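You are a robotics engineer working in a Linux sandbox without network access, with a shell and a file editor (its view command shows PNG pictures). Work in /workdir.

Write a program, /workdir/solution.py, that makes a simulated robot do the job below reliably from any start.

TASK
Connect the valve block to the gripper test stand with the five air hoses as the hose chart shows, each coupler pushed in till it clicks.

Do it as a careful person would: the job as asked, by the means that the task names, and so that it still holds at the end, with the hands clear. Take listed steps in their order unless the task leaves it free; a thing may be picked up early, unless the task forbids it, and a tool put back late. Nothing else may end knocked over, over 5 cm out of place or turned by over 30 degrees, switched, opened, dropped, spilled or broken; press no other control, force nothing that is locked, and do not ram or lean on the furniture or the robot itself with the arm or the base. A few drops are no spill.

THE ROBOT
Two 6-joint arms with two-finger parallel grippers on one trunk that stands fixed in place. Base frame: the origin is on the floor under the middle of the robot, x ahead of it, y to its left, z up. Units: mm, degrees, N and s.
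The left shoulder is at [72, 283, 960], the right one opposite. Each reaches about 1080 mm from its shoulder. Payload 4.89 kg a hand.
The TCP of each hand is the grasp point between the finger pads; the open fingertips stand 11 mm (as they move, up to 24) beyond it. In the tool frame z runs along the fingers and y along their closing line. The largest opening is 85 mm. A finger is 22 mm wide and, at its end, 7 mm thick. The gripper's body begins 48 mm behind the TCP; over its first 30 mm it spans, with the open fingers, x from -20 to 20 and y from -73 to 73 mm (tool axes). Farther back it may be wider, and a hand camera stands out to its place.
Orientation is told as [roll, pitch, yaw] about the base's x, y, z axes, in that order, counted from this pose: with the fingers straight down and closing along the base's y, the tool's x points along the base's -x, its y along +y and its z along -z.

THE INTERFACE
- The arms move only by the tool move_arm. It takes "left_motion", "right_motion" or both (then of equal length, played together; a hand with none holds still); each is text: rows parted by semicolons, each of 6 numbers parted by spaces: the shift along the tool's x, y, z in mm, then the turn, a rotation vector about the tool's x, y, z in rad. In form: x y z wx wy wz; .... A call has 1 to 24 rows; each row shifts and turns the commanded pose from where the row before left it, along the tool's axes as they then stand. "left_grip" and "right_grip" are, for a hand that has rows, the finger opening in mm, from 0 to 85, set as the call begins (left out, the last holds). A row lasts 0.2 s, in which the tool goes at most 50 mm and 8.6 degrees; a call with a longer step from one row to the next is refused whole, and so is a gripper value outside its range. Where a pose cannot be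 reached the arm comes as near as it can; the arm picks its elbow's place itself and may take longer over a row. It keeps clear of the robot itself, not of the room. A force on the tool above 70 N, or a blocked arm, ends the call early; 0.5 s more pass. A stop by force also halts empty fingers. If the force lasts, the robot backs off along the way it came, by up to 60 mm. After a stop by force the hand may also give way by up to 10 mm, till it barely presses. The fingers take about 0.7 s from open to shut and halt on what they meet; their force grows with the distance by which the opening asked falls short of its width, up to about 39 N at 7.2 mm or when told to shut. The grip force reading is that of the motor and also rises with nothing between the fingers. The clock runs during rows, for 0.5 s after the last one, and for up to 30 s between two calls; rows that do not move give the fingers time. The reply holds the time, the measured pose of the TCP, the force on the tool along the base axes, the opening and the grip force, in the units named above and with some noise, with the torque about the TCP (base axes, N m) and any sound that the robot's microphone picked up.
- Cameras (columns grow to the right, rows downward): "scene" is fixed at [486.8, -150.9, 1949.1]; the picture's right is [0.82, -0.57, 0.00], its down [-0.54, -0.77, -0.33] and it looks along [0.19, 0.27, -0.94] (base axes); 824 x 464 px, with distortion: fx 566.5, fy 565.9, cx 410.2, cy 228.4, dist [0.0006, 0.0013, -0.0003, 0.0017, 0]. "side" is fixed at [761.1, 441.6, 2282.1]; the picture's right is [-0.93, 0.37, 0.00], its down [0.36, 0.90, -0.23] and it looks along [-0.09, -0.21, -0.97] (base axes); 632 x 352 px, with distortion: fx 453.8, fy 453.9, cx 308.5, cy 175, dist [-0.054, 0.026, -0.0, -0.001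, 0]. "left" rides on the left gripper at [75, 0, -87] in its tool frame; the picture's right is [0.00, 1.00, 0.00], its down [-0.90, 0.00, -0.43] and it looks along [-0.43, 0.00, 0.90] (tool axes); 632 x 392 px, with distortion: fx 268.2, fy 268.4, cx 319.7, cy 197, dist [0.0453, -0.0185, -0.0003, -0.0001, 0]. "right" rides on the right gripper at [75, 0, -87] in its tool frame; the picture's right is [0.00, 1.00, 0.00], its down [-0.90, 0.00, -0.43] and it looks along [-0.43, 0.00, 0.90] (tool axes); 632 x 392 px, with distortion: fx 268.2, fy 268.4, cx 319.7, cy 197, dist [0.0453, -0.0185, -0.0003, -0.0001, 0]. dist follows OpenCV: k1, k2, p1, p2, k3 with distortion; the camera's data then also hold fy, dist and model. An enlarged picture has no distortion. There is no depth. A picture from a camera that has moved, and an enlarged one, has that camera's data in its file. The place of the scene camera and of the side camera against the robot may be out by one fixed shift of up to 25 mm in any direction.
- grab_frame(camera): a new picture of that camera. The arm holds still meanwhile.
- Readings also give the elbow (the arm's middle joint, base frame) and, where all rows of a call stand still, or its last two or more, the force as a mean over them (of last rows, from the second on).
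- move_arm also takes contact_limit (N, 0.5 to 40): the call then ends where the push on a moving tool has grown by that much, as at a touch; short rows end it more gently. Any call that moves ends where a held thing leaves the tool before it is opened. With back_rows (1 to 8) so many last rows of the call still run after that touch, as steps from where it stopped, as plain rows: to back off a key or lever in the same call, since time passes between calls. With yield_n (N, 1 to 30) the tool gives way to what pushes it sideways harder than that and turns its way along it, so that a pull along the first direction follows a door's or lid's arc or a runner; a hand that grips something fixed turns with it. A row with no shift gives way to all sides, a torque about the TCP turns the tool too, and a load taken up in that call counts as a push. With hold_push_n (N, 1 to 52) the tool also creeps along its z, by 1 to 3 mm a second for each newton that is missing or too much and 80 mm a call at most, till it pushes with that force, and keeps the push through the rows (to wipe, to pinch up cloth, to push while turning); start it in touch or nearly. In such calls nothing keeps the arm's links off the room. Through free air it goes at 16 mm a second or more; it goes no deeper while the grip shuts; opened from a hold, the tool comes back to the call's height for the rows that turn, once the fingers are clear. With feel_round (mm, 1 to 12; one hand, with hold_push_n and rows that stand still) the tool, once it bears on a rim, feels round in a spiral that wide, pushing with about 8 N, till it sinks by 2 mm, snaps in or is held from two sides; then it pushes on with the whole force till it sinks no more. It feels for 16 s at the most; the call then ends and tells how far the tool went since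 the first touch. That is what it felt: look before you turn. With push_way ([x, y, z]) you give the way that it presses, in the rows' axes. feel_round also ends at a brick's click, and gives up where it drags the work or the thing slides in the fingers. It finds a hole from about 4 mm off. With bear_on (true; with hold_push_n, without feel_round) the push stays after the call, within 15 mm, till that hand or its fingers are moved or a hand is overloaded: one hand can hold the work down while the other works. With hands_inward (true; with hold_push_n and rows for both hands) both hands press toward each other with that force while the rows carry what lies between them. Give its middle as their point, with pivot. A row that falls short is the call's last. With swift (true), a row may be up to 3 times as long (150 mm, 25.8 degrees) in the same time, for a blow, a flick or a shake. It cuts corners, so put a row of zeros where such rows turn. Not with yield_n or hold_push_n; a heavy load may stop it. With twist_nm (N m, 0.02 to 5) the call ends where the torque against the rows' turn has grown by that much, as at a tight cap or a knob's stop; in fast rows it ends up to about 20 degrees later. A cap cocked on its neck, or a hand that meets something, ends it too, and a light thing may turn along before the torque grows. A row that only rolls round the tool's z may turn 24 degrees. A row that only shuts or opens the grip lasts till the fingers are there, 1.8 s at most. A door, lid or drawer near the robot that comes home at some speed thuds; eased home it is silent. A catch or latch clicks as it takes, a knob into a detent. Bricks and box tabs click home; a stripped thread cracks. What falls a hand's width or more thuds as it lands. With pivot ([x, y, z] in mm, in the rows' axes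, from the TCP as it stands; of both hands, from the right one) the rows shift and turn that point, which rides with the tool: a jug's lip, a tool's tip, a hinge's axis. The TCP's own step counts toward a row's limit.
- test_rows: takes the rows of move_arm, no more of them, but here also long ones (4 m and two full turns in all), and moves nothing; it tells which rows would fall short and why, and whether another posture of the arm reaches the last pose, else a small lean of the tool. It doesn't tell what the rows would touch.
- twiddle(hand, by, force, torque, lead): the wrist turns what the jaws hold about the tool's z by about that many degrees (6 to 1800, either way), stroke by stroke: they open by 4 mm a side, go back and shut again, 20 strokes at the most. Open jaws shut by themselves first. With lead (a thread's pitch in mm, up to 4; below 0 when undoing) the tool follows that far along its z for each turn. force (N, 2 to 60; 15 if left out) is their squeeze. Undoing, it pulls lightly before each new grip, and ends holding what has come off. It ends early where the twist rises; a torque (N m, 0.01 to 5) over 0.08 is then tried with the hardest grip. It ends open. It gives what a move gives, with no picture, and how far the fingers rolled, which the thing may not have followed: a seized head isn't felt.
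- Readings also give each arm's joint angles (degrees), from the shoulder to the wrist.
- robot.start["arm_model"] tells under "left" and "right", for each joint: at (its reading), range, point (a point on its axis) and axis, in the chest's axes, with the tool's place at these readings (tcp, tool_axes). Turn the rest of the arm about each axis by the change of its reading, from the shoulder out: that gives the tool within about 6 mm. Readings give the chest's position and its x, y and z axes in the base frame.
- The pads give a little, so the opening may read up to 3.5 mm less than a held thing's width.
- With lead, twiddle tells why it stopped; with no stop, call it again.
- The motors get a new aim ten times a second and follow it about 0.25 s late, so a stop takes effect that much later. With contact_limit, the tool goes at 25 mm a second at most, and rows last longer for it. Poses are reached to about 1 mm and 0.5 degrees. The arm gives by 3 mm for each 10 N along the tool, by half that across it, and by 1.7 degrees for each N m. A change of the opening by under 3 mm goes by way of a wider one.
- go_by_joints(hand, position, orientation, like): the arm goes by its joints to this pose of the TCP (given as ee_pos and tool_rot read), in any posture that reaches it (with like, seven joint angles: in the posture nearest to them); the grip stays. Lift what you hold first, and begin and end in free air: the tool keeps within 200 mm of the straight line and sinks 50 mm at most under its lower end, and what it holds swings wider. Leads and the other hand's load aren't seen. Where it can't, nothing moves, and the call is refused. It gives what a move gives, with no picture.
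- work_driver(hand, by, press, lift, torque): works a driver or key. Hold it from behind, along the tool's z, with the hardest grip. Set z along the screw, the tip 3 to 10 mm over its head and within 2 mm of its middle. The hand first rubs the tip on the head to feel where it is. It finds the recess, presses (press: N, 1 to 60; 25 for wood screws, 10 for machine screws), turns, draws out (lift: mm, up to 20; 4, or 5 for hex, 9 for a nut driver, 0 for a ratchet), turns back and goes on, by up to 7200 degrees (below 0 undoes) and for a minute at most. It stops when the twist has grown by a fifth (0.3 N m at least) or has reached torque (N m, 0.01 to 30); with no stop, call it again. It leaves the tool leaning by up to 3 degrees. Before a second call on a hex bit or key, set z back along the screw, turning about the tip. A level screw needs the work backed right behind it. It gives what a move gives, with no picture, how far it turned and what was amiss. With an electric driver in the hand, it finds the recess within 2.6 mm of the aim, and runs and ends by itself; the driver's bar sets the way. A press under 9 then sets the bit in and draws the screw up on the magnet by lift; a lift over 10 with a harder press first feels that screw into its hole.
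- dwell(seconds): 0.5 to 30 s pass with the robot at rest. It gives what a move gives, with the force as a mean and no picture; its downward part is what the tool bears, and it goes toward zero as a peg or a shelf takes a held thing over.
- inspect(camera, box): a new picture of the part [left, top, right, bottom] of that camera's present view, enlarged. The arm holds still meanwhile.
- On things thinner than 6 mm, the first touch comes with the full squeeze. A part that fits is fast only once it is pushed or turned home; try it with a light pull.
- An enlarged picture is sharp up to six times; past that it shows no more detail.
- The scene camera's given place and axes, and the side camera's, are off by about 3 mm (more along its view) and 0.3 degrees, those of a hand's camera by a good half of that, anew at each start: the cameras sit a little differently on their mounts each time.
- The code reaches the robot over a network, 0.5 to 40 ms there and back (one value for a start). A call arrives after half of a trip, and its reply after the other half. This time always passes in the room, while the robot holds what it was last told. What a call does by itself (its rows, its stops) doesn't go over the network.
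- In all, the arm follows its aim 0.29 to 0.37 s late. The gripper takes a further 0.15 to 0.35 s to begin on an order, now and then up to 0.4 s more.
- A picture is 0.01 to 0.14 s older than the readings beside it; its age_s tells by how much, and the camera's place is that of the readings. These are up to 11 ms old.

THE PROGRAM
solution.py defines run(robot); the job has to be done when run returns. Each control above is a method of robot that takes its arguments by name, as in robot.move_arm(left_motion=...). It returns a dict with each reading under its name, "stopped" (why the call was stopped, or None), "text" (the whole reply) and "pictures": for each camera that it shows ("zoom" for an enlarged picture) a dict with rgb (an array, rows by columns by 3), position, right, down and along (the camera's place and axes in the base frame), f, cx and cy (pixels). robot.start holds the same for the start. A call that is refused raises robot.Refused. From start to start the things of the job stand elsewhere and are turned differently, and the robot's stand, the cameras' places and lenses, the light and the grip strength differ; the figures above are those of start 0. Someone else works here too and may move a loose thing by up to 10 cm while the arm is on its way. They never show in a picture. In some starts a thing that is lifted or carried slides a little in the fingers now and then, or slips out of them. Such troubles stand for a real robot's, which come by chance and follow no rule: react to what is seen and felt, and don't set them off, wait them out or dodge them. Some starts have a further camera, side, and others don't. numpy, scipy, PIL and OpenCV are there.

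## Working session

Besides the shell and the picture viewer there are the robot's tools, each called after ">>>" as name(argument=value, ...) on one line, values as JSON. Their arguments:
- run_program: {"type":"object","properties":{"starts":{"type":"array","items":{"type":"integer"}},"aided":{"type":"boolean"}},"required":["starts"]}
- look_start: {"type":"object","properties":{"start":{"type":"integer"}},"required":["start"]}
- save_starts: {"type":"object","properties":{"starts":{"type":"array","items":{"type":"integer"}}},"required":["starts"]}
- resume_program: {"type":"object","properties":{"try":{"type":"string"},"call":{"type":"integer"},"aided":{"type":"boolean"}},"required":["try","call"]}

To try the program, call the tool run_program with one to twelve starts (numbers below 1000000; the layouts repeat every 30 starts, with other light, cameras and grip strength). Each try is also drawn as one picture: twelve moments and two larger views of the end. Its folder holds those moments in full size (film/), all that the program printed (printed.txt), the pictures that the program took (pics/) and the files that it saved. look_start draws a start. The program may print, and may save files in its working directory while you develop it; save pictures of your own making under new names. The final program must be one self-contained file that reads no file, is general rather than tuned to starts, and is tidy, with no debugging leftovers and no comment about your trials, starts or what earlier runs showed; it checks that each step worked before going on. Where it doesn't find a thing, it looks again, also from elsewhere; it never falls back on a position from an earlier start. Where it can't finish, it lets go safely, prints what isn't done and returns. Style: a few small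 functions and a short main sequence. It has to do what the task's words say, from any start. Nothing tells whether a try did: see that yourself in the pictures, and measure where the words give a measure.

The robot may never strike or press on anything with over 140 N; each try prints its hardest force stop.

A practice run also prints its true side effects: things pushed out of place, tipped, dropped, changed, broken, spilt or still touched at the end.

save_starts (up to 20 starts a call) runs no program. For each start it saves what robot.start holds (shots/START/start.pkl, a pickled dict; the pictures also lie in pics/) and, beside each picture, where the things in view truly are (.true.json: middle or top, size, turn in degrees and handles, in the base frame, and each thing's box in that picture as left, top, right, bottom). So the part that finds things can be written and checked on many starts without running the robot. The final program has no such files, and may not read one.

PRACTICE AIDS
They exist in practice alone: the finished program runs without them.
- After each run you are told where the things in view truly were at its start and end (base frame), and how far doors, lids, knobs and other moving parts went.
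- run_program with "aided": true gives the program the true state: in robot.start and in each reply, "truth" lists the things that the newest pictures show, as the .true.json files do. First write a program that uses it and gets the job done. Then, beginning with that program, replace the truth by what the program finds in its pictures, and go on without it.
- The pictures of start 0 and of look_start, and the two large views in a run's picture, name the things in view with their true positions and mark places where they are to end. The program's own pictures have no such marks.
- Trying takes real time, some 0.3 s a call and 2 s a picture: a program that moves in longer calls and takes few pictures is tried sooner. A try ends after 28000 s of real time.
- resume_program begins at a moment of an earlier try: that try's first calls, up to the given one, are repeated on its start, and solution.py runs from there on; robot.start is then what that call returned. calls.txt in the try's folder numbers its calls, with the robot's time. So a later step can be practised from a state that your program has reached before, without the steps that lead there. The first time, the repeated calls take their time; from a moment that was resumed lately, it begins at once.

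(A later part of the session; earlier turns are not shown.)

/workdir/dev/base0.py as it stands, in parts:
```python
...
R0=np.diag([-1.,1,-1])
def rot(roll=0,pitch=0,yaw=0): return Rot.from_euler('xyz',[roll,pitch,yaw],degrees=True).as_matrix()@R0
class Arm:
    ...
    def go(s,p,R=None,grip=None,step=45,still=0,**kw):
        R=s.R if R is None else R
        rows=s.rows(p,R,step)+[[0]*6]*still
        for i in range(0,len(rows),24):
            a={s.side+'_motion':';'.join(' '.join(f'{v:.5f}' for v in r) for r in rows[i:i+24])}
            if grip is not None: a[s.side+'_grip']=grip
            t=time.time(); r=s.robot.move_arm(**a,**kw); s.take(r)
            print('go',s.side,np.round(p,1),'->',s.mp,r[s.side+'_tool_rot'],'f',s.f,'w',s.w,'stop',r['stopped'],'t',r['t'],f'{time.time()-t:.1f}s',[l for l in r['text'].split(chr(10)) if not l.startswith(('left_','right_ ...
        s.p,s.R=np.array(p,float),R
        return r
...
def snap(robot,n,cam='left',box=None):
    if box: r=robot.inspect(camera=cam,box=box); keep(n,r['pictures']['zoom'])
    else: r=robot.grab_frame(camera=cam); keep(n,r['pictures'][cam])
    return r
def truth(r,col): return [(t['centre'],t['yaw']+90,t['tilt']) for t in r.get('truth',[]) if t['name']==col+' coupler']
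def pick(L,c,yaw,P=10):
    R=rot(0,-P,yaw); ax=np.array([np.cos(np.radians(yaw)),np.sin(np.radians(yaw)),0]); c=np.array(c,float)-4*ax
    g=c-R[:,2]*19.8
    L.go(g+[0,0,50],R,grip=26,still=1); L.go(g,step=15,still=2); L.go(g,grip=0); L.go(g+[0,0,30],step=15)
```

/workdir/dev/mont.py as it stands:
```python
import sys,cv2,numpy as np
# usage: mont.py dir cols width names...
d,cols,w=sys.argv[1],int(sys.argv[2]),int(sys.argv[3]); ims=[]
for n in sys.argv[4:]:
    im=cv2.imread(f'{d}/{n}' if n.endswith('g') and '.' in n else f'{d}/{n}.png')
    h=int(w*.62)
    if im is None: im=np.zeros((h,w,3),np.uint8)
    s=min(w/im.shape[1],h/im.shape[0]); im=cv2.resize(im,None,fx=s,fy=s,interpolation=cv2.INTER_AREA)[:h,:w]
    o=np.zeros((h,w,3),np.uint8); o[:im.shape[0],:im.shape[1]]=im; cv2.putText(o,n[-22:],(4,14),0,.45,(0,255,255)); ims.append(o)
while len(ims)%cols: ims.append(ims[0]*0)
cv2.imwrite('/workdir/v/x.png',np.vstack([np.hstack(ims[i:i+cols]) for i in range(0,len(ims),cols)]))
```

>>> run_program(starts=[0], aided=true)

```text
start 0: the program ran to its end; ended at 44 s after 44 calls; force stops 0; side effects: none; picture: runs/005_start0/film.png
truly, at the start (base frame, mm): green air hose middle [739.0, 338.0, 863.0]; green coupler middle [830.0, 435.0, 866.0], turned -59.0 degrees; green coupler middle [867.0, 373.0, 866.0], turned -59.0 degrees; red air hose middle [678.0, 173.0, 863.0]; red coupler middle [794.0, 240.0, 866.0], turned -74.0 degrees; red coupler middle [810.0, 171.0, 866.0], turned -83.0 degrees; black air hose middle [667.0, 88.0, 864.0]; black coupler middle [799.0, 99.0, 866.0], turned -99.0 degrees; black coupler middle [786.0, 28.0, 866.0], turned -103.0 degrees; blue air hose middle [549.0, -38.0, 862.0]; blue coupler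 middle [672.0, 13.0, 866.0], turned -83.0 degrees; blue coupler middle [681.0, -59.0, 866.0], turned -83.0 degrees; yellow air hose middle [761.0, -315.0, 863.0]; yellow coupler middle [865.0, -232.0, 866.0], turned -67.0 degrees; yellow coupler middle [893.0, -298.0, 866.0], turned -67.0 degrees
truly, at the end (base frame, mm): green air hose middle [739.0, 338.0, 863.0]; green coupler middle [830.0, 435.0, 866.0], turned -59.0 degrees; green coupler middle [871.0, 368.0, 866.0], turned -63.0 degrees; red air hose middle [678.0, 173.0, 863.0]; red coupler middle [794.0, 240.0, 866.0], turned -74.0 degrees; red coupler middle [810.0, 171.0, 866.0], turned -83.0 degrees; black air hose middle [667.0, 88.0, 864.0]; black coupler middle [799.0, 99.0, 866.0], turned -99.0 degrees; black coupler middle [786.0, 28.0, 866.0], turned -103.0 degrees; blue air hose middle [549.0, -38.0, 862.0]; blue coupler middle [672.0, 13.0, 866.0], turned -83.0 degrees; blue coupler middle [681.0, -59.0, 866.0], turned -83.0 degrees; yellow air hose middle [761.0, -315.0, 863.0]; yellow coupler middle [865.0, -232.0, 866.0], turned -67.0 degrees; yellow coupler middle [893.0, -298.0, 866.0], turned -67.0 degrees; beige lamp supply middle [740.0, -480.0, 1015.0], turned -90.0 degrees

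go left [ 808.6 -140.   929.5] -> [ 806.5 -138.6  919.3] [-0.5, -9.9, -0.1] f [ 0.5  0.8 -0.6] w 0.0 stop None t 28.1 1.2s [] 31.3
go left [ 810.6 -141.4  939.7] -> [ 808.6 -139.7  929.5] [-0.5, -9.9, -0.1] f [-0.5 -0.4 -0.1] w 0.0 stop None t 29.3 1.0s [] 32.0
go left [ 813.6 -141.4  939.7] -> [ 811.6 -139.4  929.6] [-0.5, -9.9, -0.1] f [ 1.  -0.6  0. ] w 0.0 stop None t 30.6 1.1s [] 31.2
go left [ 816.6 -141.4  939.7] -> [ 812.6 -139.3  929.9] [-0.6, -10.0, -0.1] f [-0.6  0.5 -1. ] w 0.0 stop None t 31.9 1.2s [] 31.4
go left [ 819.6 -141.4  939.7] -> [ 812.6 -139.3  929.9] [-0.6, -10.0, -0.1] f [-0.2  0.5 -0.7] w 0.0 stop None t 32.8 1.2s ['left hand out of reach, approached as far as the arm can: row 1 (row 1: joint 3 at its end (1 is at the shoulder); short by 5.0 mm and 0.0 degrees)'] 31.9
go left [ 822.6 -141.4  939.7] -> [ 815.5 -137.5  928.7] [-0.7, -10.2, -0.1] f [ 0.  -0.1  0.3] w 0.0 stop None t 34.1 1.0s [] 31.7
go left [ 825.6 -141.4  939.7] -> [ 815.5 -137.5  928.7] [-0.7, -10.2, -0.1] f [ 0.1 -0.3 -0.1] w 0.0 stop None t 34.9 0.9s ['left hand out of reach, approached as far as the arm can: row 1 (row 1: joint 3 at its end (1 is at the shoulder); short by 4.0 mm and 0.0 degrees)'] 31.6
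go left [ 828.6 -141.4  939.7] -> [ 817.6 -136.6  928.7] [-0.9, -10.5, 0.0] f [ 0.6 -0.3  0.8] w 0.0 stop None t 36.3 1.1s [] 31.6
go left [ 831.6 -141.4  939.7] -> [ 817.7 -136.7  928.8] [-0.9, -10.5, 0.0] f [ 0.6 -0.7  0.2] w 0.0 stop None t 37.1 0.8s ['left hand out of reach, approached as far as the arm can: row 1 (row 1: joint 3 at its end (1 is at the shoulder); short by 4.0 mm and 0.0 degrees)'] 31.4
go left [ 834.6 -141.4  939.7] -> [ 819.  -136.4  928.1] [-1.0, -10.6, 0.0] f [ 0.6  0.4 -0.2] w 0.0 stop None t 38.5 1.8s [] 31.1
go left [ 837.6 -141.4  939.7] -> [ 819.  -136.4  928.1] [-1.0, -10.6, 0.0] f [-0.8 -0.5  0.5] w 0.0 stop None t 39.3 0.7s ['left hand out of reach, approached as far as the arm can: row 1 (row 1: joint 3 at its end (1 is at the shoulder); short by 4.0 mm and 0.0 degrees)'] 31.3
go left [ 819.  -136.4  928.1] -> [ 800.7 -131.9  916.3] [-1.0, -10.6, 0.0] f [ 0.9 -0.9  0. ] w 24.1 stop None t 40.7 1.2s [] 0.0
go left [ 799.  -136.4 1008.1] -> [ 780.5 -130.3  996.6] [-1.0, -10.7, 0.0] f [-0.6 -0.7  0. ] w 24.1 stop None t 41.8 1.0s [] 0.0
go left [ 600  200 1200] -> [ 580.1  211.1 1178.7] [-1.2, -10.7, 0.0] f [ 0.9 -0.7  0.5] w 24.1 stop None t 44.4 1.9s [] 0.1
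[([830.0, 435.0, 866.0], 31.0, 90), ([871.0, 368.0, 866.0], 27.0, 90)]
```

```bash
cd /workdir; head -22 runs/005_start0/printed.txt | cut -c1-300; python3 dev/mont.py runs/005_start0 2 700 s0 s1
```

```text
go right [ 380 -400 1250] -> [ 379.5 -398.9 1250.7] [0.3, -0.1, 0.0] f [-0.6 -0.9 -0.2] w 85.0 stop None t 2.1 1.7s [] 0.1
go left [ 750  373 1050] -> [ 749.4  371.9 1052.3] [0.0, 0.1, 0.0] f [-0.5  0.2  0.9] w 85.3 stop None t 4.1 1.6s [] 0.0
go left [860.6 369.2 935.5] -> [859.2 369.  935.9] [0.0, -10.0, 31.1] f [ 0.3  1.  -0.2] w 25.8 stop None t 5.9 1.5s [] 0.1
go left [860.6 369.2 885.5] -> [861.6 373.9 891.9] [-2.1, -9.5, 31.7] f [-1.9 10.9 10. ] w 25.8 stop None t 7.7 2.1s [] 0.1
go left [860.6 369.2 885.5] -> [861.7 371.9 893.9] [-1.1, -9.8, 31.4] f [ 1.   6.2 14.4] w 8.6 stop None t 8.9 1.6s [] 38.4
go left [860.6 369.2 915.5] -> [860.3 370.3 900.8] [-0.3, -9.7, 31.0] f [ 0.  -0.1 -0.3] w 0.0 stop stopped in row 2 (left hand): the held thing left the tool; the commanded pose is now the measured one t 10.0 1.5s ['stopped in row 2 (left hand): the held thing left the tool; the commanded pose is n
go left [ 780  330 1000] -> [780.7 330.9 988. ] [-0.4, -9.9, 19.8] f [0.2 0.8 0.4] w 0.0 stop None t 12.0 1.9s [] 31.9
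[([830.0, 435.0, 866.0], 31.0, 90), ([871.0, 368.0, 866.0], 27.0, 90)]
go left [ 720  300 1100] -> [ 718.3  300.5 1087.7] [-0.5, -9.9, -0.1] f [ 0.1 -0.8  0.3] w 0.0 stop None t 14.2 1.9s [] 31.5
[([830.0, 435.0, 866.0], 31.0, 90), ([871.0, 368.0, 866.0], 27.0, 90)]
go left [ 700  250 1250] -> [ 699.3  253.5 1238.5] [-0.5, -9.9, -0.1] f [ 1.3 -0.3 -1. ] w 0.0 stop None t 16.7 2.1s [] 31.6
[([830.0, 435.0, 866.0], 31.0, 90), ([871.0, 368.0, 866.0], 27.0, 90)]
go left [ 700  200 1330] -> [ 698.2  205.4 1317.8] [-0.5, -9.9, -0.1] f [0.5 0.  0. ] w 0.0 stop None t 18.6 1.2s [] 31.6
[([830.0, 435.0, 866.0], 31.0, 90), ([871.0, 368.0, 866.0], 27.0, 90)]
go left [ 720   50 1200] -> [ 717.7   52.6 1189.9] [-0.5, -9.9, -0.1] f [-0.1  0.7  0.1] w 0.0 stop None t 21.3 2.8s [] 31.3
[([830.0, 435.0, 866.0], 31.0, 90), ([871.0, 368.0, 866.0], 27.0, 90)]
go left [ 760  -80 1050] -> [ 760.1  -77.5 1040.2] [-0.5, -9.9, -0.1] f [-0.4 -1.  -0.3] w 0.0 stop None t 24.2 2.2s [] 31.1
[([830.0, 435.0, 866.0], 31.0, 90), ([871.0, 368.0, 866.0], 27.0, 90)]
go left [ 790 -140  930] -> [ 788.1 -138.2  921.1] [-0.5, -9.9, -0.1] f [-0.1  0.2  0.3] w 0.0 stop None t 26.6 2.1s [] 31.7
[([830.0, 435.0, 866.0], 31.0, 90), ([871.0, 368.0, 866.0], 27.0, 90)]
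go left [ 808.6 -140.   929.5] -> [ 806.5 -138.6  919.3] [-0.5, -9.9, -0.1] f [ 0.5  0.8 -0.6] w 0.0 stop None t 28.1 1.2s [] 31.3
go left [ 810.6 -141.4  939.7] -> [ 808.6 -139.7  929.5] [-0.5, -9.9, -0.1] f [-0.5 -0.4 -0.1] w 0.0 stop None t 29.3 1.0s [] 32.0
```

View /workdir/v/x.png

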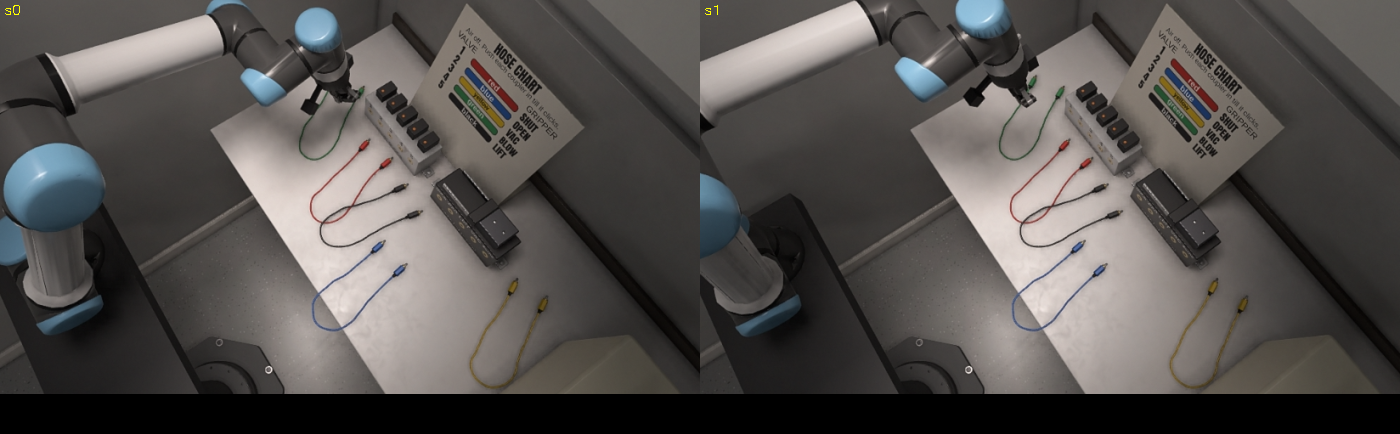

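```bash
cd /workdir; cat dev/base0.py > solution.py; cat >> solution.py <<'E'
def run(robot):
    L,Rr=Arm(robot,'left'),Arm(robot,'right')
    Rr.go([300,-650,1300])
    L.go([750,426,1050])
    pick(L,[783,426,866],-6)
    k=0
    for p,yaw in (([760,400,980],0),([720,380,1100],0),([700,380,1230],0),([700,380,1330],0),([680,330,1200],0),([720,250,1050],0),([760,200,930],0),([760,50,930],0),([760,-80,930],0)):
        L.go(p,rot(0,-10,yaw),step=25,still=2); r=snap(robot,f's{k}','scene'); print(truth(r,'green')); k+=1
E
```

```text
(no output)
```

>>> run_program(starts=[1], aided=true)

```text
start 1: the program ran to its end; ended at 33 s after 24 calls; force stops 0; side effects: air green b is still touched; picture: runs/006_start1/film.png
truly, at the start (base frame, mm): green air hose middle [660.0, 475.0, 863.0]; green coupler middle [791.0, 498.0, 866.0], turned -96.0 degrees; green coupler middle [783.0, 426.0, 866.0], turned -96.0 degrees; red air hose middle [626.0, 230.0, 863.0]; red coupler middle [749.0, 282.0, 866.0], turned -83.0 degrees; red coupler middle [758.0, 210.0, 866.0], turned -83.0 degrees; black air hose middle [665.0, 110.0, 863.0]; black coupler middle [793.0, 144.0, 866.0], turned -91.0 degrees; black coupler middle [793.0, 72.0, 866.0], turned -91.0 degrees; blue air hose middle [620.0, -62.0, 863.0]; blue coupler middle [731.0, 12.0, 866.0], turned -72.0 degrees; blue coupler middle [753.0, -57.0, 866.0], turned -72.0 degrees; yellow air hose middle [658.0, -233.0, 863.0]; yellow coupler middle [745.0, -133.0, 866.0], turned -57.0 degrees; yellow coupler middle [785.0, -193.0, 866.0], turned -57.0 degrees
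truly, at the end (base frame, mm): green air hose middle [569.0, -11.0, 849.0]; green coupler middle [483.0, 41.0, 680.0], turned -18.0 degrees; green coupler middle [768.0, -80.0, 905.0], turned -90.0 degrees; red air hose middle [626.0, 230.0, 863.0]; red coupler middle [749.0, 282.0, 866.0], turned -83.0 degrees; red coupler middle [758.0, 210.0, 866.0], turned -83.0 degrees; black air hose middle [665.0, 110.0, 863.0]; black coupler middle [793.0, 144.0, 866.0], turned -91.0 degrees; black coupler middle [793.0, 72.0, 866.0], turned -91.0 degrees; blue air hose middle [620.0, -62.0, 863.0]; blue coupler middle [731.0, 12.0, 866.0], turned -72.0 degrees; blue coupler middle [753.0, -57.0, 866.0], turned -72.0 degrees; yellow air hose middle [658.0, -233.0, 863.0]; yellow coupler middle [745.0, -133.0, 866.0], turned -57.0 degrees; yellow coupler middle [785.0, -193.0, 866.0], turned -57.0 degrees; hose chart middle [999.0, 132.0, 1019.0], turned -89.0 degrees
go right [ 300 -650 1300] -> [ 299.8 -649.2 1301.2] [0.1, -0.1, 0.0] f [ 0.5 -0.3 -0.2] w 85.2 stop None t 3.6 2.1s [] 0.1
go left [ 750  426 1050] -> [ 751.3  424.7 1050.5] [-0.1, 0.1, 0.0] f [-0.4 -0.1  0.8] w 85.1 stop None t 5.8 1.3s [] 0.0
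go left [775.6 426.8 935.5] -> [774.8 427.3 933.7] [0.0, -10.0, -5.9] f [ 0.5 -0.7 -0.8] w 26.4 stop None t 8.0 2.0s [] 0.1
go left [775.6 426.8 885.5] -> [775.7 427.1 885.5] [0.0, -10.0, -5.9] f [ 0.3  0.1 -0.3] w 26.4 stop None t 9.9 1.1s [] 0.1
go left [775.6 426.8 885.5] -> [775.7 427.  885.8] [0.0, -10.0, -5.9] f [-0.8  0.3  0.2] w 14.2 stop None t 11.4 1.7s [] 41.8
go left [775.6 426.8 915.5] -> [775.3 426.2 915.4] [0.0, -10.0, -5.9] f [-0.8 -1.2 -0.4] w 14.2 stop None t 12.5 2.1s [] 41.8
go left [760 400 980] -> [758.8 400.5 979.3] [0.0, -10.2, 0.1] f [ 0.2 -0.4 -1.2] w 14.2 stop None t 14.2 2.4s [] 41.9
[([791.0, 498.0, 866.0], -6.0, 90), ([767.0, 400.0, 959.0], 0.0, 90)]
go left [ 720  380 1100] -> [ 717.8  379.6 1100.9] [0.0, -10.2, 0.1] f [ 0.7 -0.5 -0.3] w 14.2 stop None t 16.5 3.7s [] 41.8
[([790.0, 504.0, 866.0], 22.0, 90), ([726.0, 380.0, 1081.0], 0.0, 90)]
go left [ 700  380 1230] -> [ 699.3  378.4 1228.5] [0.0, -10.2, 0.1] f [-0.2  0.1 -0.2] w 14.2 stop None t 18.9 3.8s [] 42.0
[([743.0, 490.0, 867.0], 207.0, 82), ([707.0, 379.0, 1209.0], 0.0, 90)]
go left [ 700  380 1330] -> [ 698.9  378.6 1329.5] [0.0, -10.2, 0.1] f [1.3 0.5 0.1] w 14.2 stop None t 20.8 3.6s [] 41.6
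[([735.0, 465.0, 883.0], 164.0, 17), ([707.0, 379.0, 1310.0], 0.0, 90)]
go left [ 680  330 1200] -> [ 680.6  330.1 1200.4] [0.0, -10.3, 0.1] f [ 0.3 -0.1 -0.4] w 14.2 stop None t 23.2 4.0s [] 41.4
[([478.0, 324.0, 776.0], 189.0, 8), ([688.0, 330.0, 1181.0], 0.0, 90)]
go left [ 720  250 1050] -> [ 720.6  249.8 1049.2] [0.0, -10.2, 0.1] f [-0.3  0.3  0.2] w 14.2 stop None t 25.7 4.6s [] 42.1
[([496.0, 302.0, 678.0], 103.0, 1), ([728.0, 250.0, 1029.0], 0.0, 90)]
go left [760 200 930] -> [759.6 200.4 930.5] [0.0, -10.2, 0.1] f [-0.6  0.3  0.3] w 14.2 stop None t 28.1 5.1s [] 42.2
[([491.0, 285.0, 668.0], 83.0, 3), ([768.0, 201.0, 911.0], 0.0, 90)]
go left [760  50 930] -> [759.9  48.2 931.4] [0.0, -10.2, 0.1] f [-1.1  0.4 -0.4] w 14.2 stop None t 30.4 4.8s [] 42.2
[([486.0, 176.0, 681.0], 79.0, 4), ([768.0, 48.0, 912.0], 0.0, 90)]
go left [760 -80 930] -> [760.  -79.9 929.3] [0.0, -10.2, 0.1] f [0.2 0.4 0.7] w 12.3 stop None t 32.8 4.7s [] 41.9
[([483.0, 41.0, 680.0], 72.0, 3), ([768.0, -80.0, 905.0], 0.0, 88)]
```

```bash
cd /workdir; python3 dev/mont.py runs/006_start1 3 620 s0 s1 s2 s3 s4 s5 s6 s7 s8
```

```text
(no output)
```

View /workdir/v/x.png

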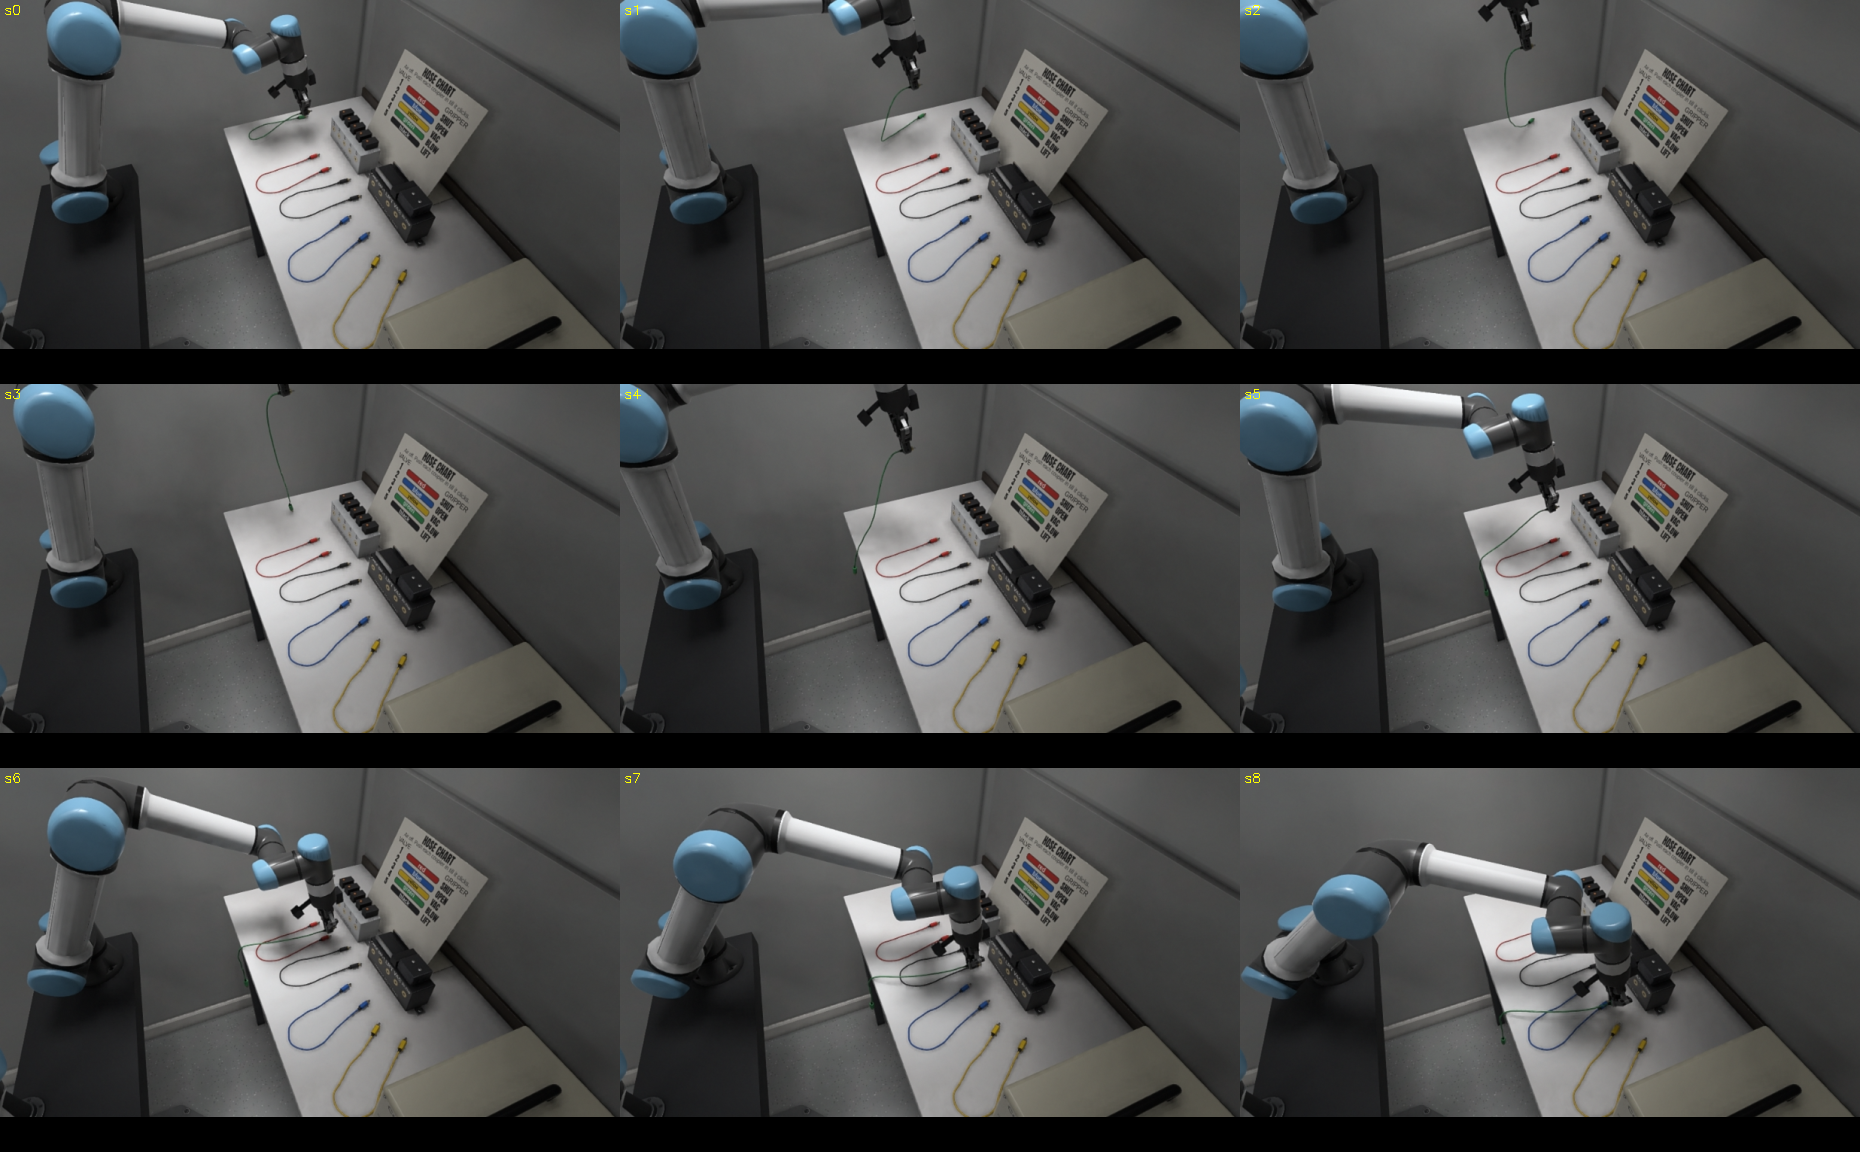

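```bash
cd /workdir; cat >> dev/base0.py <<'E'
def fine(L,p,R=None,n=3):
    for i in range(n):
        e=np.array(p,float)-L.mp
        if np.abs(e).max()<0.25: break
        L.go(L.p+e,R,still=2)
E
sed -i "s/'stop',r\['stopped'\],/r.get(s.side+'_mean force'),/; s/\[l for l in r\['text'\]/[l[:60] for l in r['text']/" dev/base0.py
cat dev/base0.py > solution.py; cat >> solution.py <<'E'
def run(robot):
    L,Rr=Arm(robot,'left'),Arm(robot,'right')
    Rr.go([420,-300,1250])
    L.go([750,240,1000])
    pick(L,[794,240,866],16)
    R=rot(0,-10,0); t=np.array([845-27,290,910])-R[:,2]*19.8+[0,0,0.3]
    L.go(t-[5,0,0],R,step=20,still=2)
    for dy,dz in ((3,0),(-3,0),(0,3),(0,-3),(2,0),(-2,0),(0,2),(0,-2),(1,0),(0,0)):
        print('OFFSET',dy,dz)
        fine(L,t+[-4,dy,dz]); p0=L.p.copy(); m0=L.mp.copy()
        r=L.go(L.p+[16,0,0],contact_limit=5,step=2)
        print('   WENT',L.mp-t, r['left_torque']); 
        if 'snap' in r['text']: break
        L.p=p0+L.mp-m0
        if dy==0 and dz==0: break
        L.go(p0,step=5)
    for i in range(8):
        r=L.go(L.p+[2,0,0],still=3); print('   WENT',L.mp-t)
        if 'snap' in r['text']: break
    print(truth(snap(robot,'e',box=[240,190,400,290]),'red'))
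    for i in range(4):
        r=L.go(L.p-[2,0,0],still=3); print('   WENT',L.mp-t)
    print(truth(snap(robot,'f',box=[240,190,400,290]),'red'))
E
```

```text
(no output)
```

>>> run_program(starts=[0], aided=true)

```text
start 0: the program ran to its end; ended at 90 s after 68 calls; force stops 0; side effects: air red a is still touched; picture: runs/007_start0/film.png
truly, at the start (base frame, mm): green air hose middle [739.0, 338.0, 863.0]; green coupler middle [830.0, 435.0, 866.0], turned -59.0 degrees; green coupler middle [867.0, 373.0, 866.0], turned -59.0 degrees; red air hose middle [678.0, 173.0, 863.0]; red coupler middle [794.0, 240.0, 866.0], turned -74.0 degrees; red coupler middle [810.0, 171.0, 866.0], turned -83.0 degrees; black air hose middle [667.0, 88.0, 864.0]; black coupler middle [799.0, 99.0, 866.0], turned -99.0 degrees; black coupler middle [786.0, 28.0, 866.0], turned -103.0 degrees; blue air hose middle [549.0, -38.0, 862.0]; blue coupler middle [672.0, 13.0, 866.0], turned -83.0 degrees; blue coupler middle [681.0, -59.0, 866.0], turned -83.0 degrees; yellow air hose middle [761.0, -315.0, 863.0]; yellow coupler middle [865.0, -232.0, 866.0], turned -67.0 degrees; yellow coupler middle [893.0, -298.0, 866.0], turned -67.0 degrees
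truly, at the end (base frame, mm): green air hose middle [739.0, 338.0, 863.0]; green coupler middle [830.0, 435.0, 866.0], turned -59.0 degrees; green coupler middle [867.0, 373.0, 866.0], turned -59.0 degrees; red air hose middle [699.0, 236.0, 872.0]; red coupler middle [830.0, 290.0, 910.0], turned -90.0 degrees; red coupler middle [818.0, 170.0, 866.0], turned -94.0 degrees; black air hose middle [667.0, 90.0, 863.0]; black coupler middle [799.0, 99.0, 866.0], turned -100.0 degrees; black coupler middle [786.0, 28.0, 866.0], turned -103.0 degrees; blue air hose middle [549.0, -38.0, 862.0]; blue coupler middle [672.0, 13.0, 866.0], turned -83.0 degrees; blue coupler middle [681.0, -59.0, 866.0], turned -83.0 degrees; yellow air hose middle [761.0, -315.0, 863.0]; yellow coupler middle [865.0, -232.0, 866.0], turned -67.0 degrees; yellow coupler middle [893.0, -298.0, 866.0], turned -67.0 degrees; hose chart middle [1001.0, 96.0, 1019.0], turned -90.0 degrees
eft [809.2 290.9 931.9] -> [810.8 291.5 929.2] [0.0, -9.9, 0.2] f [0.3 0.4 0.2] w 12.3 None t 70.2 2.4s [] 38.9
OFFSET 0 0
go left [809.  289.4 932.5] -> [811.  290.2 929.1] [0.0, -9.9, 0.2] f [0.2 0.1 0.1] w 12.3 [0.11, 0.28, 0.15] t 71.5 1.6s [] 38.6
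go left [808.6 289.2 933.2] -> [810.7 289.4 930.4] [0.0, -9.9, 0.2] f [ 0.3  1.1 -0.7] w 12.3 [-0.05, 0.18, -0.22] t 72.7 1.8s [] 38.6
go left [808.4 289.8 932.6] -> [810.3 291.1 930.4] [0.0, -9.9, 0.2] f [-0.5 -0.4 -0.3] w 12.3 [-0.11, 0.2, -0.23] t 73.9 1.2s [] 38.7
go left [824.4 289.8 932.6] -> [816.7 290.3 930.4] [0.0, -9.9, 0.2] f [-0.7 -0.4 -0.3] w 12.3 None t 75.6 2.4s ['stopped in row 6 (left hand): the force on the tool changed '] 38.9
   WENT [2.1 0.3 0.6] [0.0, 0.0, -0.01]
go left [816.8 289.  932.6] -> [816.9 290.3 930.4] [0.0, -9.8, 0.2] f [-5.1 -0.6  1.6] w 12.3 [-4.77, -0.5, 2.15] t 77.0 2.0s [] 38.3
   WENT [2.3 0.3 0.6]
go left [818.8 289.  932.6] -> [818.1 290.  931.4] [0.0, -9.6, 0.2] f [-9.7 -1.9  2.4] w 12.3 [-8.74, -0.55, 2.48] t 78.4 1.6s [] 38.5
   WENT [3.5 0.  1.6]
go left [820.8 289.  932.6] -> [820.6 289.6 932.2] [-0.1, -9.8, 0.1] f [-6.8 -2.1  4.1] w 12.3 [-7.26, -1.94, 3.46] t 79.8 1.5s [] 38.9
   WENT [ 6.  -0.4  2.4]
go left [822.8 289.  932.6] -> [821.7 289.7 932.4] [0.0, -9.6, 0.2] f [-11.1  -0.2   5. ] w 12.3 [-10.52, -0.81, 4.46] t 81.2 1.9s [] 38.5
   WENT [ 7.1 -0.3  2.6]
go left [824.8 289.  932.6] -> [824.3 289.7 932.4] [-0.1, -9.7, 0.1] f [-9.4 -0.4  4.5] w 12.3 [-9.15, -1.14, 4.67] t 82.7 2.5s [] 38.5
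   WENT [ 9.7 -0.3  2.6]
go left [826.8 289.  932.6] -> [825.8 289.7 932.4] [-0.1, -9.7, 0.1] f [-7.7 -0.7  4.9] w 12.3 [-9.25, -1.15, 4.92] t 84.1 1.6s ['heard: snap'] 39.3
   WENT [11.2 -0.3  2.6]
[([832.0, 290.0, 910.0], 0.0, 90), ([818.0, 170.0, 866.0], -4.0, 90)]
go left [824.8 289.  932.6] -> [825.7 289.8 932.2] [-0.1, -10.0, 0.1] f [-3.5 -1.9  4.8] w 12.3 [-3.63, -1.8, 4.03] t 85.5 1.7s [] 39.1
   WENT [11.1 -0.2  2.4]
go left [822.8 289.  932.6] -> [825.6 289.7 932.1] [-0.1, -10.2, 0.1] f [ 2.1 -1.8  3.2] w 12.3 [0.97, -1.59, 2.82] t 86.9 1.6s [] 38.6
   WENT [11.  -0.3  2.3]
go left [820.8 289.  932.6] -> [825.4 289.8 932. ] [-0.2, -10.6, 0.1] f [ 8.3 -2.1  1.5] w 12.3 [8.77, -2.58, 1.69] t 88.3 1.8s [] 38.8
   WENT [10.8 -0.2  2.2]
go left [818.8 289.  932.6] -> [824.2 289.7 932. ] [-0.2, -10.6, 0.1] f [ 8.6 -2.7  1.8] w 12.3 [8.79, -3.39, 2.25] t 89.8 1.3s [] 39.0
   WENT [ 9.6 -0.3  2.2]
[([830.0, 290.0, 910.0], 0.0, 91), ([818.0, 170.0, 866.0], -4.0, 90)]
```

```bash
cd /workdir; grep -v "\[\] [0-9.]*$" runs/007_start0/printed.txt | cut -c1-200 | head -40; tail -32 runs/007_start0/printed.txt | cut -c1-170
```

```text
OFFSET 3 0
go left [825.7 292.8 929.8] -> [816.4 293.  930.3] [0.1, -9.9, -0.2] f [-1.3  0.5 -0.8] w 13.1 None t 18.6 2.8s ['stopped in row 6 (left hand): the force on the tool changed '] 38.9
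   WENT [1.8 3.  0.5] [0.0, 0.03, 0.02]
OFFSET -3 0
go left [825.1 287.7 930.5] -> [816.4 287.3 930. ] [0.1, -9.9, -0.2] f [-1.4  0.5  0.4] w 13.1 None t 24.9 3.0s ['stopped in row 6 (left hand): the force on the tool changed '] 38.7
   WENT [ 1.8 -2.7  0.2] [0.04, 0.02, -0.01]
OFFSET 0 3
go left [824.9 289.7 933.4] -> [819.9 289.7 933.2] [0.0, -9.9, -0.3] f [ 3.6 -0.9 -1. ] w 12.3 None t 31.5 3.7s ['stopped in row 7 (left hand): the force on the tool changed '] 38.8
   WENT [ 5.3 -0.3  3.4] [-0.03, -0.02, -0.03]
OFFSET 0 -3
go left [826.  289.5 927. ] -> [816.5 290.7 927.4] [0.0, -9.8, 0.2] f [-0.9  0.  -0.4] w 12.3 None t 37.7 2.6s ['stopped in row 5 (left hand): the force on the tool changed '] 38.9
   WENT [ 1.9  0.7 -2.4] [0.03, -0.01, 0.0]
OFFSET 2 0
go left [826.1 291.9 930.1] -> [816.5 292.  930.2] [0.0, -9.8, 0.2] f [-0.8  0.7 -0.1] w 12.3 None t 44.0 3.0s ['stopped in row 6 (left hand): the force on the tool changed '] 38.5
   WENT [1.9 2.  0.4] [-0.01, 0.02, 0.0]
OFFSET -2 0
go left [824.9 288.1 929.1] -> [816.6 288.8 929.5] [0.0, -9.8, 0.2] f [-1.1 -1.1  0. ] w 12.3 None t 50.5 2.5s ['stopped in row 6 (left hand): the force on the tool changed '] 39.1
   WENT [ 2.  -1.2 -0.3] [0.01, 0.02, -0.03]
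OFFSET 0 2
go left [826.1 290.5 931.3] -> [816.5 289.5 932.9] [0.0, -9.9, 0.2] f [ 0.2 -0.3 -0.1] w 12.3 None t 56.5 2.0s ['stopped in row 5 (left hand): the force on the tool changed '] 39.2
   WENT [ 1.9 -0.5  3.1] [-0.03, -0.03, 0.02]
OFFSET 0 -2
go left [825.9 289.5 928.3] -> [816.4 290.  928.3] [0.0, -9.9, 0.2] f [-0.9 -0.5 -0.1] w 12.3 None t 62.8 2.1s ['stopped in row 6 (left hand): the force on the tool changed '] 38.5
   WENT [ 1.8  0.  -1.5] [-0.01, 0.05, 0.03]
OFFSET 1 0
go left [825.2 290.9 931.9] -> [817.  290.4 931.1] [0.0, -9.9, 0.2] f [-0.1 -0.7  0.3] w 12.3 None t 69.2 2.6s ['stopped in row 6 (left hand): the force on the tool changed '] 38.4
   WENT [2.4 0.4 1.3] [0.01, -0.03, -0.03]
OFFSET 0 0
go left [824.4 289.8 932.6] -> [816.7 290.3 930.4] [0.0, -9.9, 0.2] f [-0.7 -0.4 -0.3] w 12.3 None t 75.6 2.4s ['stopped in row 6 (left hand): the force on the tool changed '] 38.9
   WENT [2.1 0.3 0.6] [0.0, 0.0, -0.01]
   WENT [2.3 0.3 0.6]
   WENT [3.5 0.  1.6]
   WENT [ 6.  -0.4  2.4]
   WENT [ 7.1 -0.3  2.6]
   WENT [ 9.7 -0.3  2.6]
go left [826.8 289.  932.6] -> [825.8 289.7 932.4] [-0.1, -9.7, 0.1] f [-7.7 -0.7  4.9] w 12.3 [-9.25, -1.15, 4.92] t 84.1 1.6s ['heard: snap'] 39.3
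   WENT [11.2 -0.3  2.6]
[([832.0, 290.0, 910.0], 0.0, 90), ([818.0, 170.0, 866.0], -4.0, 90)]
   WENT [11.1 -0.2  2.4]
   WENT [11.  -0.3  2.3]
go left [809.2 290.9 931.9] -> [810.6 290.8 929.3] [0.0, -9.9, 0.2] f [-0.4 -0.3 -0.7] w 12.3 [-0.07, -0.11, -0.21] t 67.5 1.1s [] 38.7
go left [825.2 290.9 931.9] -> [817.  290.4 931.1] [0.0, -9.9, 0.2] f [-0.1 -0.7  0.3] w 12.3 None t 69.2 2.6s ['stopped in row 6 (left hand): the force on the tool chang
   WENT [2.4 0.4 1.3] [0.01, -0.03, -0.03]
go left [809.2 290.9 931.9] -> [810.8 291.5 929.2] [0.0, -9.9, 0.2] f [0.3 0.4 0.2] w 12.3 None t 70.2 2.4s [] 38.9
OFFSET 0 0
go left [809.  289.4 932.5] -> [811.  290.2 929.1] [0.0, -9.9, 0.2] f [0.2 0.1 0.1] w 12.3 [0.11, 0.28, 0.15] t 71.5 1.6s [] 38.6
go left [808.6 289.2 933.2] -> [810.7 289.4 930.4] [0.0, -9.9, 0.2] f [ 0.3  1.1 -0.7] w 12.3 [-0.05, 0.18, -0.22] t 72.7 1.8s [] 38.6
go left [808.4 289.8 932.6] -> [810.3 291.1 930.4] [0.0, -9.9, 0.2] f [-0.5 -0.4 -0.3] w 12.3 [-0.11, 0.2, -0.23] t 73.9 1.2s [] 38.7
go left [824.4 289.8 932.6] -> [816.7 290.3 930.4] [0.0, -9.9, 0.2] f [-0.7 -0.4 -0.3] w 12.3 None t 75.6 2.4s ['stopped in row 6 (left hand): the force on the tool chang
   WENT [2.1 0.3 0.6] [0.0, 0.0, -0.01]
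go left [816.8 289.  932.6] -> [816.9 290.3 930.4] [0.0, -9.8, 0.2] f [-5.1 -0.6  1.6] w 12.3 [-4.77, -0.5, 2.15] t 77.0 2.0s [] 38.3
   WENT [2.3 0.3 0.6]
go left [818.8 289.  932.6] -> [818.1 290.  931.4] [0.0, -9.6, 0.2] f [-9.7 -1.9  2.4] w 12.3 [-8.74, -0.55, 2.48] t 78.4 1.6s [] 38.5
   WENT [3.5 0.  1.6]
go left [820.8 289.  932.6] -> [820.6 289.6 932.2] [-0.1, -9.8, 0.1] f [-6.8 -2.1  4.1] w 12.3 [-7.26, -1.94, 3.46] t 79.8 1.5s [] 38.9
   WENT [ 6.  -0.4  2.4]
go left [822.8 289.  932.6] -> [821.7 289.7 932.4] [0.0, -9.6, 0.2] f [-11.1  -0.2   5. ] w 12.3 [-10.52, -0.81, 4.46] t 81.2 1.9s [] 38.5
   WENT [ 7.1 -0.3  2.6]
go left [824.8 289.  932.6] -> [824.3 289.7 932.4] [-0.1, -9.7, 0.1] f [-9.4 -0.4  4.5] w 12.3 [-9.15, -1.14, 4.67] t 82.7 2.5s [] 38.5
   WENT [ 9.7 -0.3  2.6]
go left [826.8 289.  932.6] -> [825.8 289.7 932.4] [-0.1, -9.7, 0.1] f [-7.7 -0.7  4.9] w 12.3 [-9.25, -1.15, 4.92] t 84.1 1.6s ['heard: snap'] 39.3
   WENT [11.2 -0.3  2.6]
[([832.0, 290.0, 910.0], 0.0, 90), ([818.0, 170.0, 866.0], -4.0, 90)]
go left [824.8 289.  932.6] -> [825.7 289.8 932.2] [-0.1, -10.0, 0.1] f [-3.5 -1.9  4.8] w 12.3 [-3.63, -1.8, 4.03] t 85.5 1.7s [] 39.1
   WENT [11.1 -0.2  2.4]
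go left [822.8 289.  932.6] -> [825.6 289.7 932.1] [-0.1, -10.2, 0.1] f [ 2.1 -1.8  3.2] w 12.3 [0.97, -1.59, 2.82] t 86.9 1.6s [] 38.6
   WENT [11.  -0.3  2.3]
go left [820.8 289.  932.6] -> [825.4 289.8 932. ] [-0.2, -10.6, 0.1] f [ 8.3 -2.1  1.5] w 12.3 [8.77, -2.58, 1.69] t 88.3 1.8s [] 38.8
   WENT [10.8 -0.2  2.2]
go left [818.8 289.  932.6] -> [824.2 289.7 932. ] [-0.2, -10.6, 0.1] f [ 8.6 -2.7  1.8] w 12.3 [8.79, -3.39, 2.25] t 89.8 1.3s [] 39.0
   WENT [ 9.6 -0.3  2.2]
[([830.0, 290.0, 910.0], 0.0, 91), ([818.0, 170.0, 866.0], -4.0, 90)]
```

```bash
cd /workdir; cat dev/base0.py > solution.py; cat >> solution.py <<'E'
def pick2(robot,L,c,yaw,P,ro,name,col):
    R=Rot.from_euler('ZXY',[yaw,ro,-P],degrees=True).as_matrix()@R0; ax=np.array([np.cos(np.radians(yaw)),np.sin(np.radians(yaw)),0]); c=np.array(c,float)-4*ax
    low=11*np.sin(np.radians(P))+13.5*abs(np.sin(np.radians(ro)))
    g=c-R[:,2]*(24.1-6+low-0.5)
    print('PICK',name,P,ro)
    L.go(g+[0,0,50],R,grip=22,still=1); L.go(g,step=15,still=2); L.go(g,grip=0); L.go(g,still=8); L.go(g+[0,0,25],step=10)
    r=snap(robot,name+'a',box=[255,205,385,285]); print('   ',[(np.array(t[0])-L.mp)@L.mR for t in truth(r,col) if t[0][2]>870])
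    L.go(g+[0,0,25],still=20); L.go(g+[0,0,25],still=20)
    r=snap(robot,name+'b',box=[255,205,385,285]); print('   ',[(np.array(t[0])-L.mp)@L.mR for t in truth(r,col) if t[0][2]>870])
    L.go(g+[0,0,3],step=10); L.go(L.p,grip=22); L.go(g+[0,0,60])
def run(robot):
    L,Rr=Arm(robot,'left'),Arm(robot,'right')
    Rr.go([480,-200,1280],rot(0,-15,0)); snap(robot,'r1','right')
    Rr.go([430,-420,1330],rot(0,-15,0)); snap(robot,'r2','right')
    L.go([520,330,1200],rot(0,-60,20)); snap(robot,'l1')
    L.go([520,180,1100],rot(0,-60,20)); snap(robot,'l2')
    L.go([600,200,1100],rot(0,-15,0)); snap(robot,'l3')
    pick2(robot,L,[749,282,866],7,6,0,'p0','red')
    pick2(robot,L,[793,144,866],-1,6,5,'p1','black')
    pick2(robot,L,[731,12,866],18,6,10,'p2','blue')
    L.go([700,420,960])
    pick2(robot,L,[783,426,866],-6,6,15,'p3','green')
    L.go([550,350,1100])
    Rr.go([560,-133,1150],rot(0,-10,0))
    pick2(robot,Rr,[745,-133,866],33,0,0,'p4','yellow') if False else None
E
```

```text
(no output)
```

>>> run_program(starts=[1], aided=true)

```text
start 1: the program ran to its end; ended at 108 s after 61 calls; force stops 0; side effects: none; picture: runs/008_start1/film.png
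truly, at the start (base frame, mm): green air hose middle [660.0, 475.0, 863.0]; green coupler middle [791.0, 498.0, 866.0], turned -96.0 degrees; green coupler middle [783.0, 426.0, 866.0], turned -96.0 degrees; red air hose middle [626.0, 230.0, 863.0]; red coupler middle [749.0, 282.0, 866.0], turned -83.0 degrees; red coupler middle [758.0, 210.0, 866.0], turned -83.0 degrees; black air hose middle [665.0, 110.0, 863.0]; black coupler middle [793.0, 144.0, 866.0], turned -91.0 degrees; black coupler middle [793.0, 72.0, 866.0], turned -91.0 degrees; blue air hose middle [620.0, -62.0, 863.0]; blue coupler middle [731.0, 12.0, 866.0], turned -72.0 degrees; blue coupler middle [753.0, -57.0, 866.0], turned -72.0 degrees; yellow air hose middle [658.0, -233.0, 863.0]; yellow coupler middle [745.0, -133.0, 866.0], turned -57.0 degrees; yellow coupler middle [785.0, -193.0, 866.0], turned -57.0 degrees
truly, at the end (base frame, mm): green air hose middle [660.0, 474.0, 863.0]; green coupler middle [791.0, 498.0, 866.0], turned -96.0 degrees; green coupler middle [783.0, 425.0, 866.0], turned -95.0 degrees; red air hose middle [626.0, 230.0, 863.0]; red coupler middle [748.0, 282.0, 866.0], turned -83.0 degrees; red coupler middle [758.0, 210.0, 866.0], turned -83.0 degrees; black air hose middle [665.0, 110.0, 863.0]; black coupler middle [794.0, 143.0, 866.0], turned -91.0 degrees; black coupler middle [793.0, 72.0, 866.0], turned -91.0 degrees; blue air hose middle [620.0, -62.0, 863.0]; blue coupler middle [731.0, 10.0, 866.0], turned -72.0 degrees; blue coupler middle [753.0, -57.0, 866.0], turned -72.0 degrees; yellow air hose middle [658.0, -233.0, 863.0]; yellow coupler middle [745.0, -133.0, 866.0], turned -57.0 degrees; yellow coupler middle [785.0, -193.0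, 866.0], turned -57.0 degrees; beige lamp supply middle [740.0, -430.0, 1015.0], turned -90.0 degrees
.0, 17.2] f [-0.5 -0.7  0.3] w 13.2 None t 63.8 3.1s [] 41.9
    [array([-2.8,  0.7, 22. ])]
go left [726.2   6.6 911.7] -> [726.6   5.  912.2] [10.2, -6.0, 17.2] f [-0.8  0.2 -0.6] w 13.2 [0.05, -0.04, -0.22] t 68.8 5.0s [] 41.6
go left [726.2   6.6 911.7] -> [726.6   5.  912.2] [10.2, -6.0, 17.2] f [ 0.5 -0.5 -0.5] w 13.2 [-0.09, -0.09, -0.18] t 73.6 4.8s [] 41.9
    [array([-3.7,  0.5, 22.2])]
go left [726.2   6.6 889.7] -> [726.6   5.1 889.2] [10.2, -6.0, 17.2] f [0.2 0.1 0.3] w 13.2 None t 75.0 2.5s [] 41.8
go left [726.2   6.6 889.7] -> [726.6   5.  889.3] [10.2, -6.0, 17.2] f [ 0.6 -0.2  0.4] w 21.7 [0.01, 0.19, -0.04] t 76.4 2.0s [] 0.1
go left [726.2   6.6 946.7] -> [727.3   4.9 946.7] [10.1, -6.0, 17.2] f [-0.9 -0.1  0.2] w 21.7 None t 77.5 0.8s [] 0.1
go left [700 420 960] -> [699.7 419.5 960.4] [10.0, -6.0, 17.2] f [ 0.7  0.2 -0.4] w 21.7 None t 80.2 2.2s [] 0.1
PICK p3 6 15
go left [776.1 421.  937.4] -> [776.  419.9 936.3] [14.9, -5.7, -7.4] f [ 0.5 -0.3 -0.3] w 21.7 None t 81.9 1.8s [] 0.0
go left [776.1 421.  887.4] -> [776.1 419.7 888. ] [14.9, -5.8, -7.3] f [-0.5  0.1  3. ] w 21.7 [-0.29, 0.21, 2.39] t 83.8 1.4s [] 0.0
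go left [776.1 421.  887.4] -> [776.4 419.8 887.8] [15.0, -5.8, -7.3] f [0.2 1.2 3.5] w 13.3 [-0.49, 0.23, 3.85] t 85.2 1.5s [] 41.9
go left [776.1 421.  887.4] -> [776.4 419.8 887.8] [15.0, -5.8, -7.3] f [0.4 0.3 4.4] w 13.3 [-0.1, 0.3, 3.81] t 87.7 2.9s [] 41.9
go left [776.1 421.  912.4] -> [776.  420.1 911.7] [14.9, -5.8, -7.3] f [ 0.5  0.4 -0.4] w 13.3 None t 89.0 2.2s [] 42.0
    [array([-4.1, -0.2, 23. ])]
go left [776.1 421.  912.4] -> [776.1 420.3 911.8] [14.9, -5.8, -7.3] f [-0.5 -0.2  0.6] w 13.3 [0.05, -0.04, -0.21] t 94.0 3.7s [] 41.8
go left [776.1 421.  912.4] -> [776.1 420.3 911.8] [14.9, -5.8, -7.3] f [ 0.   0.2 -0.6] w 13.3 [0.05, -0.05, -0.04] t 98.8 4.0s [] 42.2
    [array([-3.9,  0.6, 23.2])]
go left [776.1 421.  890.4] -> [776.2 420.1 890.7] [14.9, -5.8, -7.3] f [ 0.8 -0.4 -0.3] w 13.3 None t 100.1 1.8s [] 42.0
go left [776.1 421.  890.4] -> [776.2 420.1 890.6] [14.9, -5.8, -7.3] f [-0.8  0.3  1.3] w 22.6 [0.04, 0.12, -0.21] t 101.9 1.9s [] 0.1
go left [776.1 421.  947.4] -> [775.9 419.2 946.9] [14.9, -5.8, -7.3] f [-0.5  0.5  0.9] w 22.6 None t 103.0 0.7s [] 0.1
go left [ 550  350 1100] -> [ 551.7  347.5 1097.7] [15.2, -5.9, -7.6] f [-0.3 -0.2  0. ] w 22.6 None t 105.1 1.2s [] 0.0
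go right [ 560 -133 1150] -> [ 560.5 -132.9 1149.7] [-0.3, -10.0, 0.0] f [ 0.6  0.1 -0.3] w 85.2 None t 107.5 1.6s [] 0.1
```

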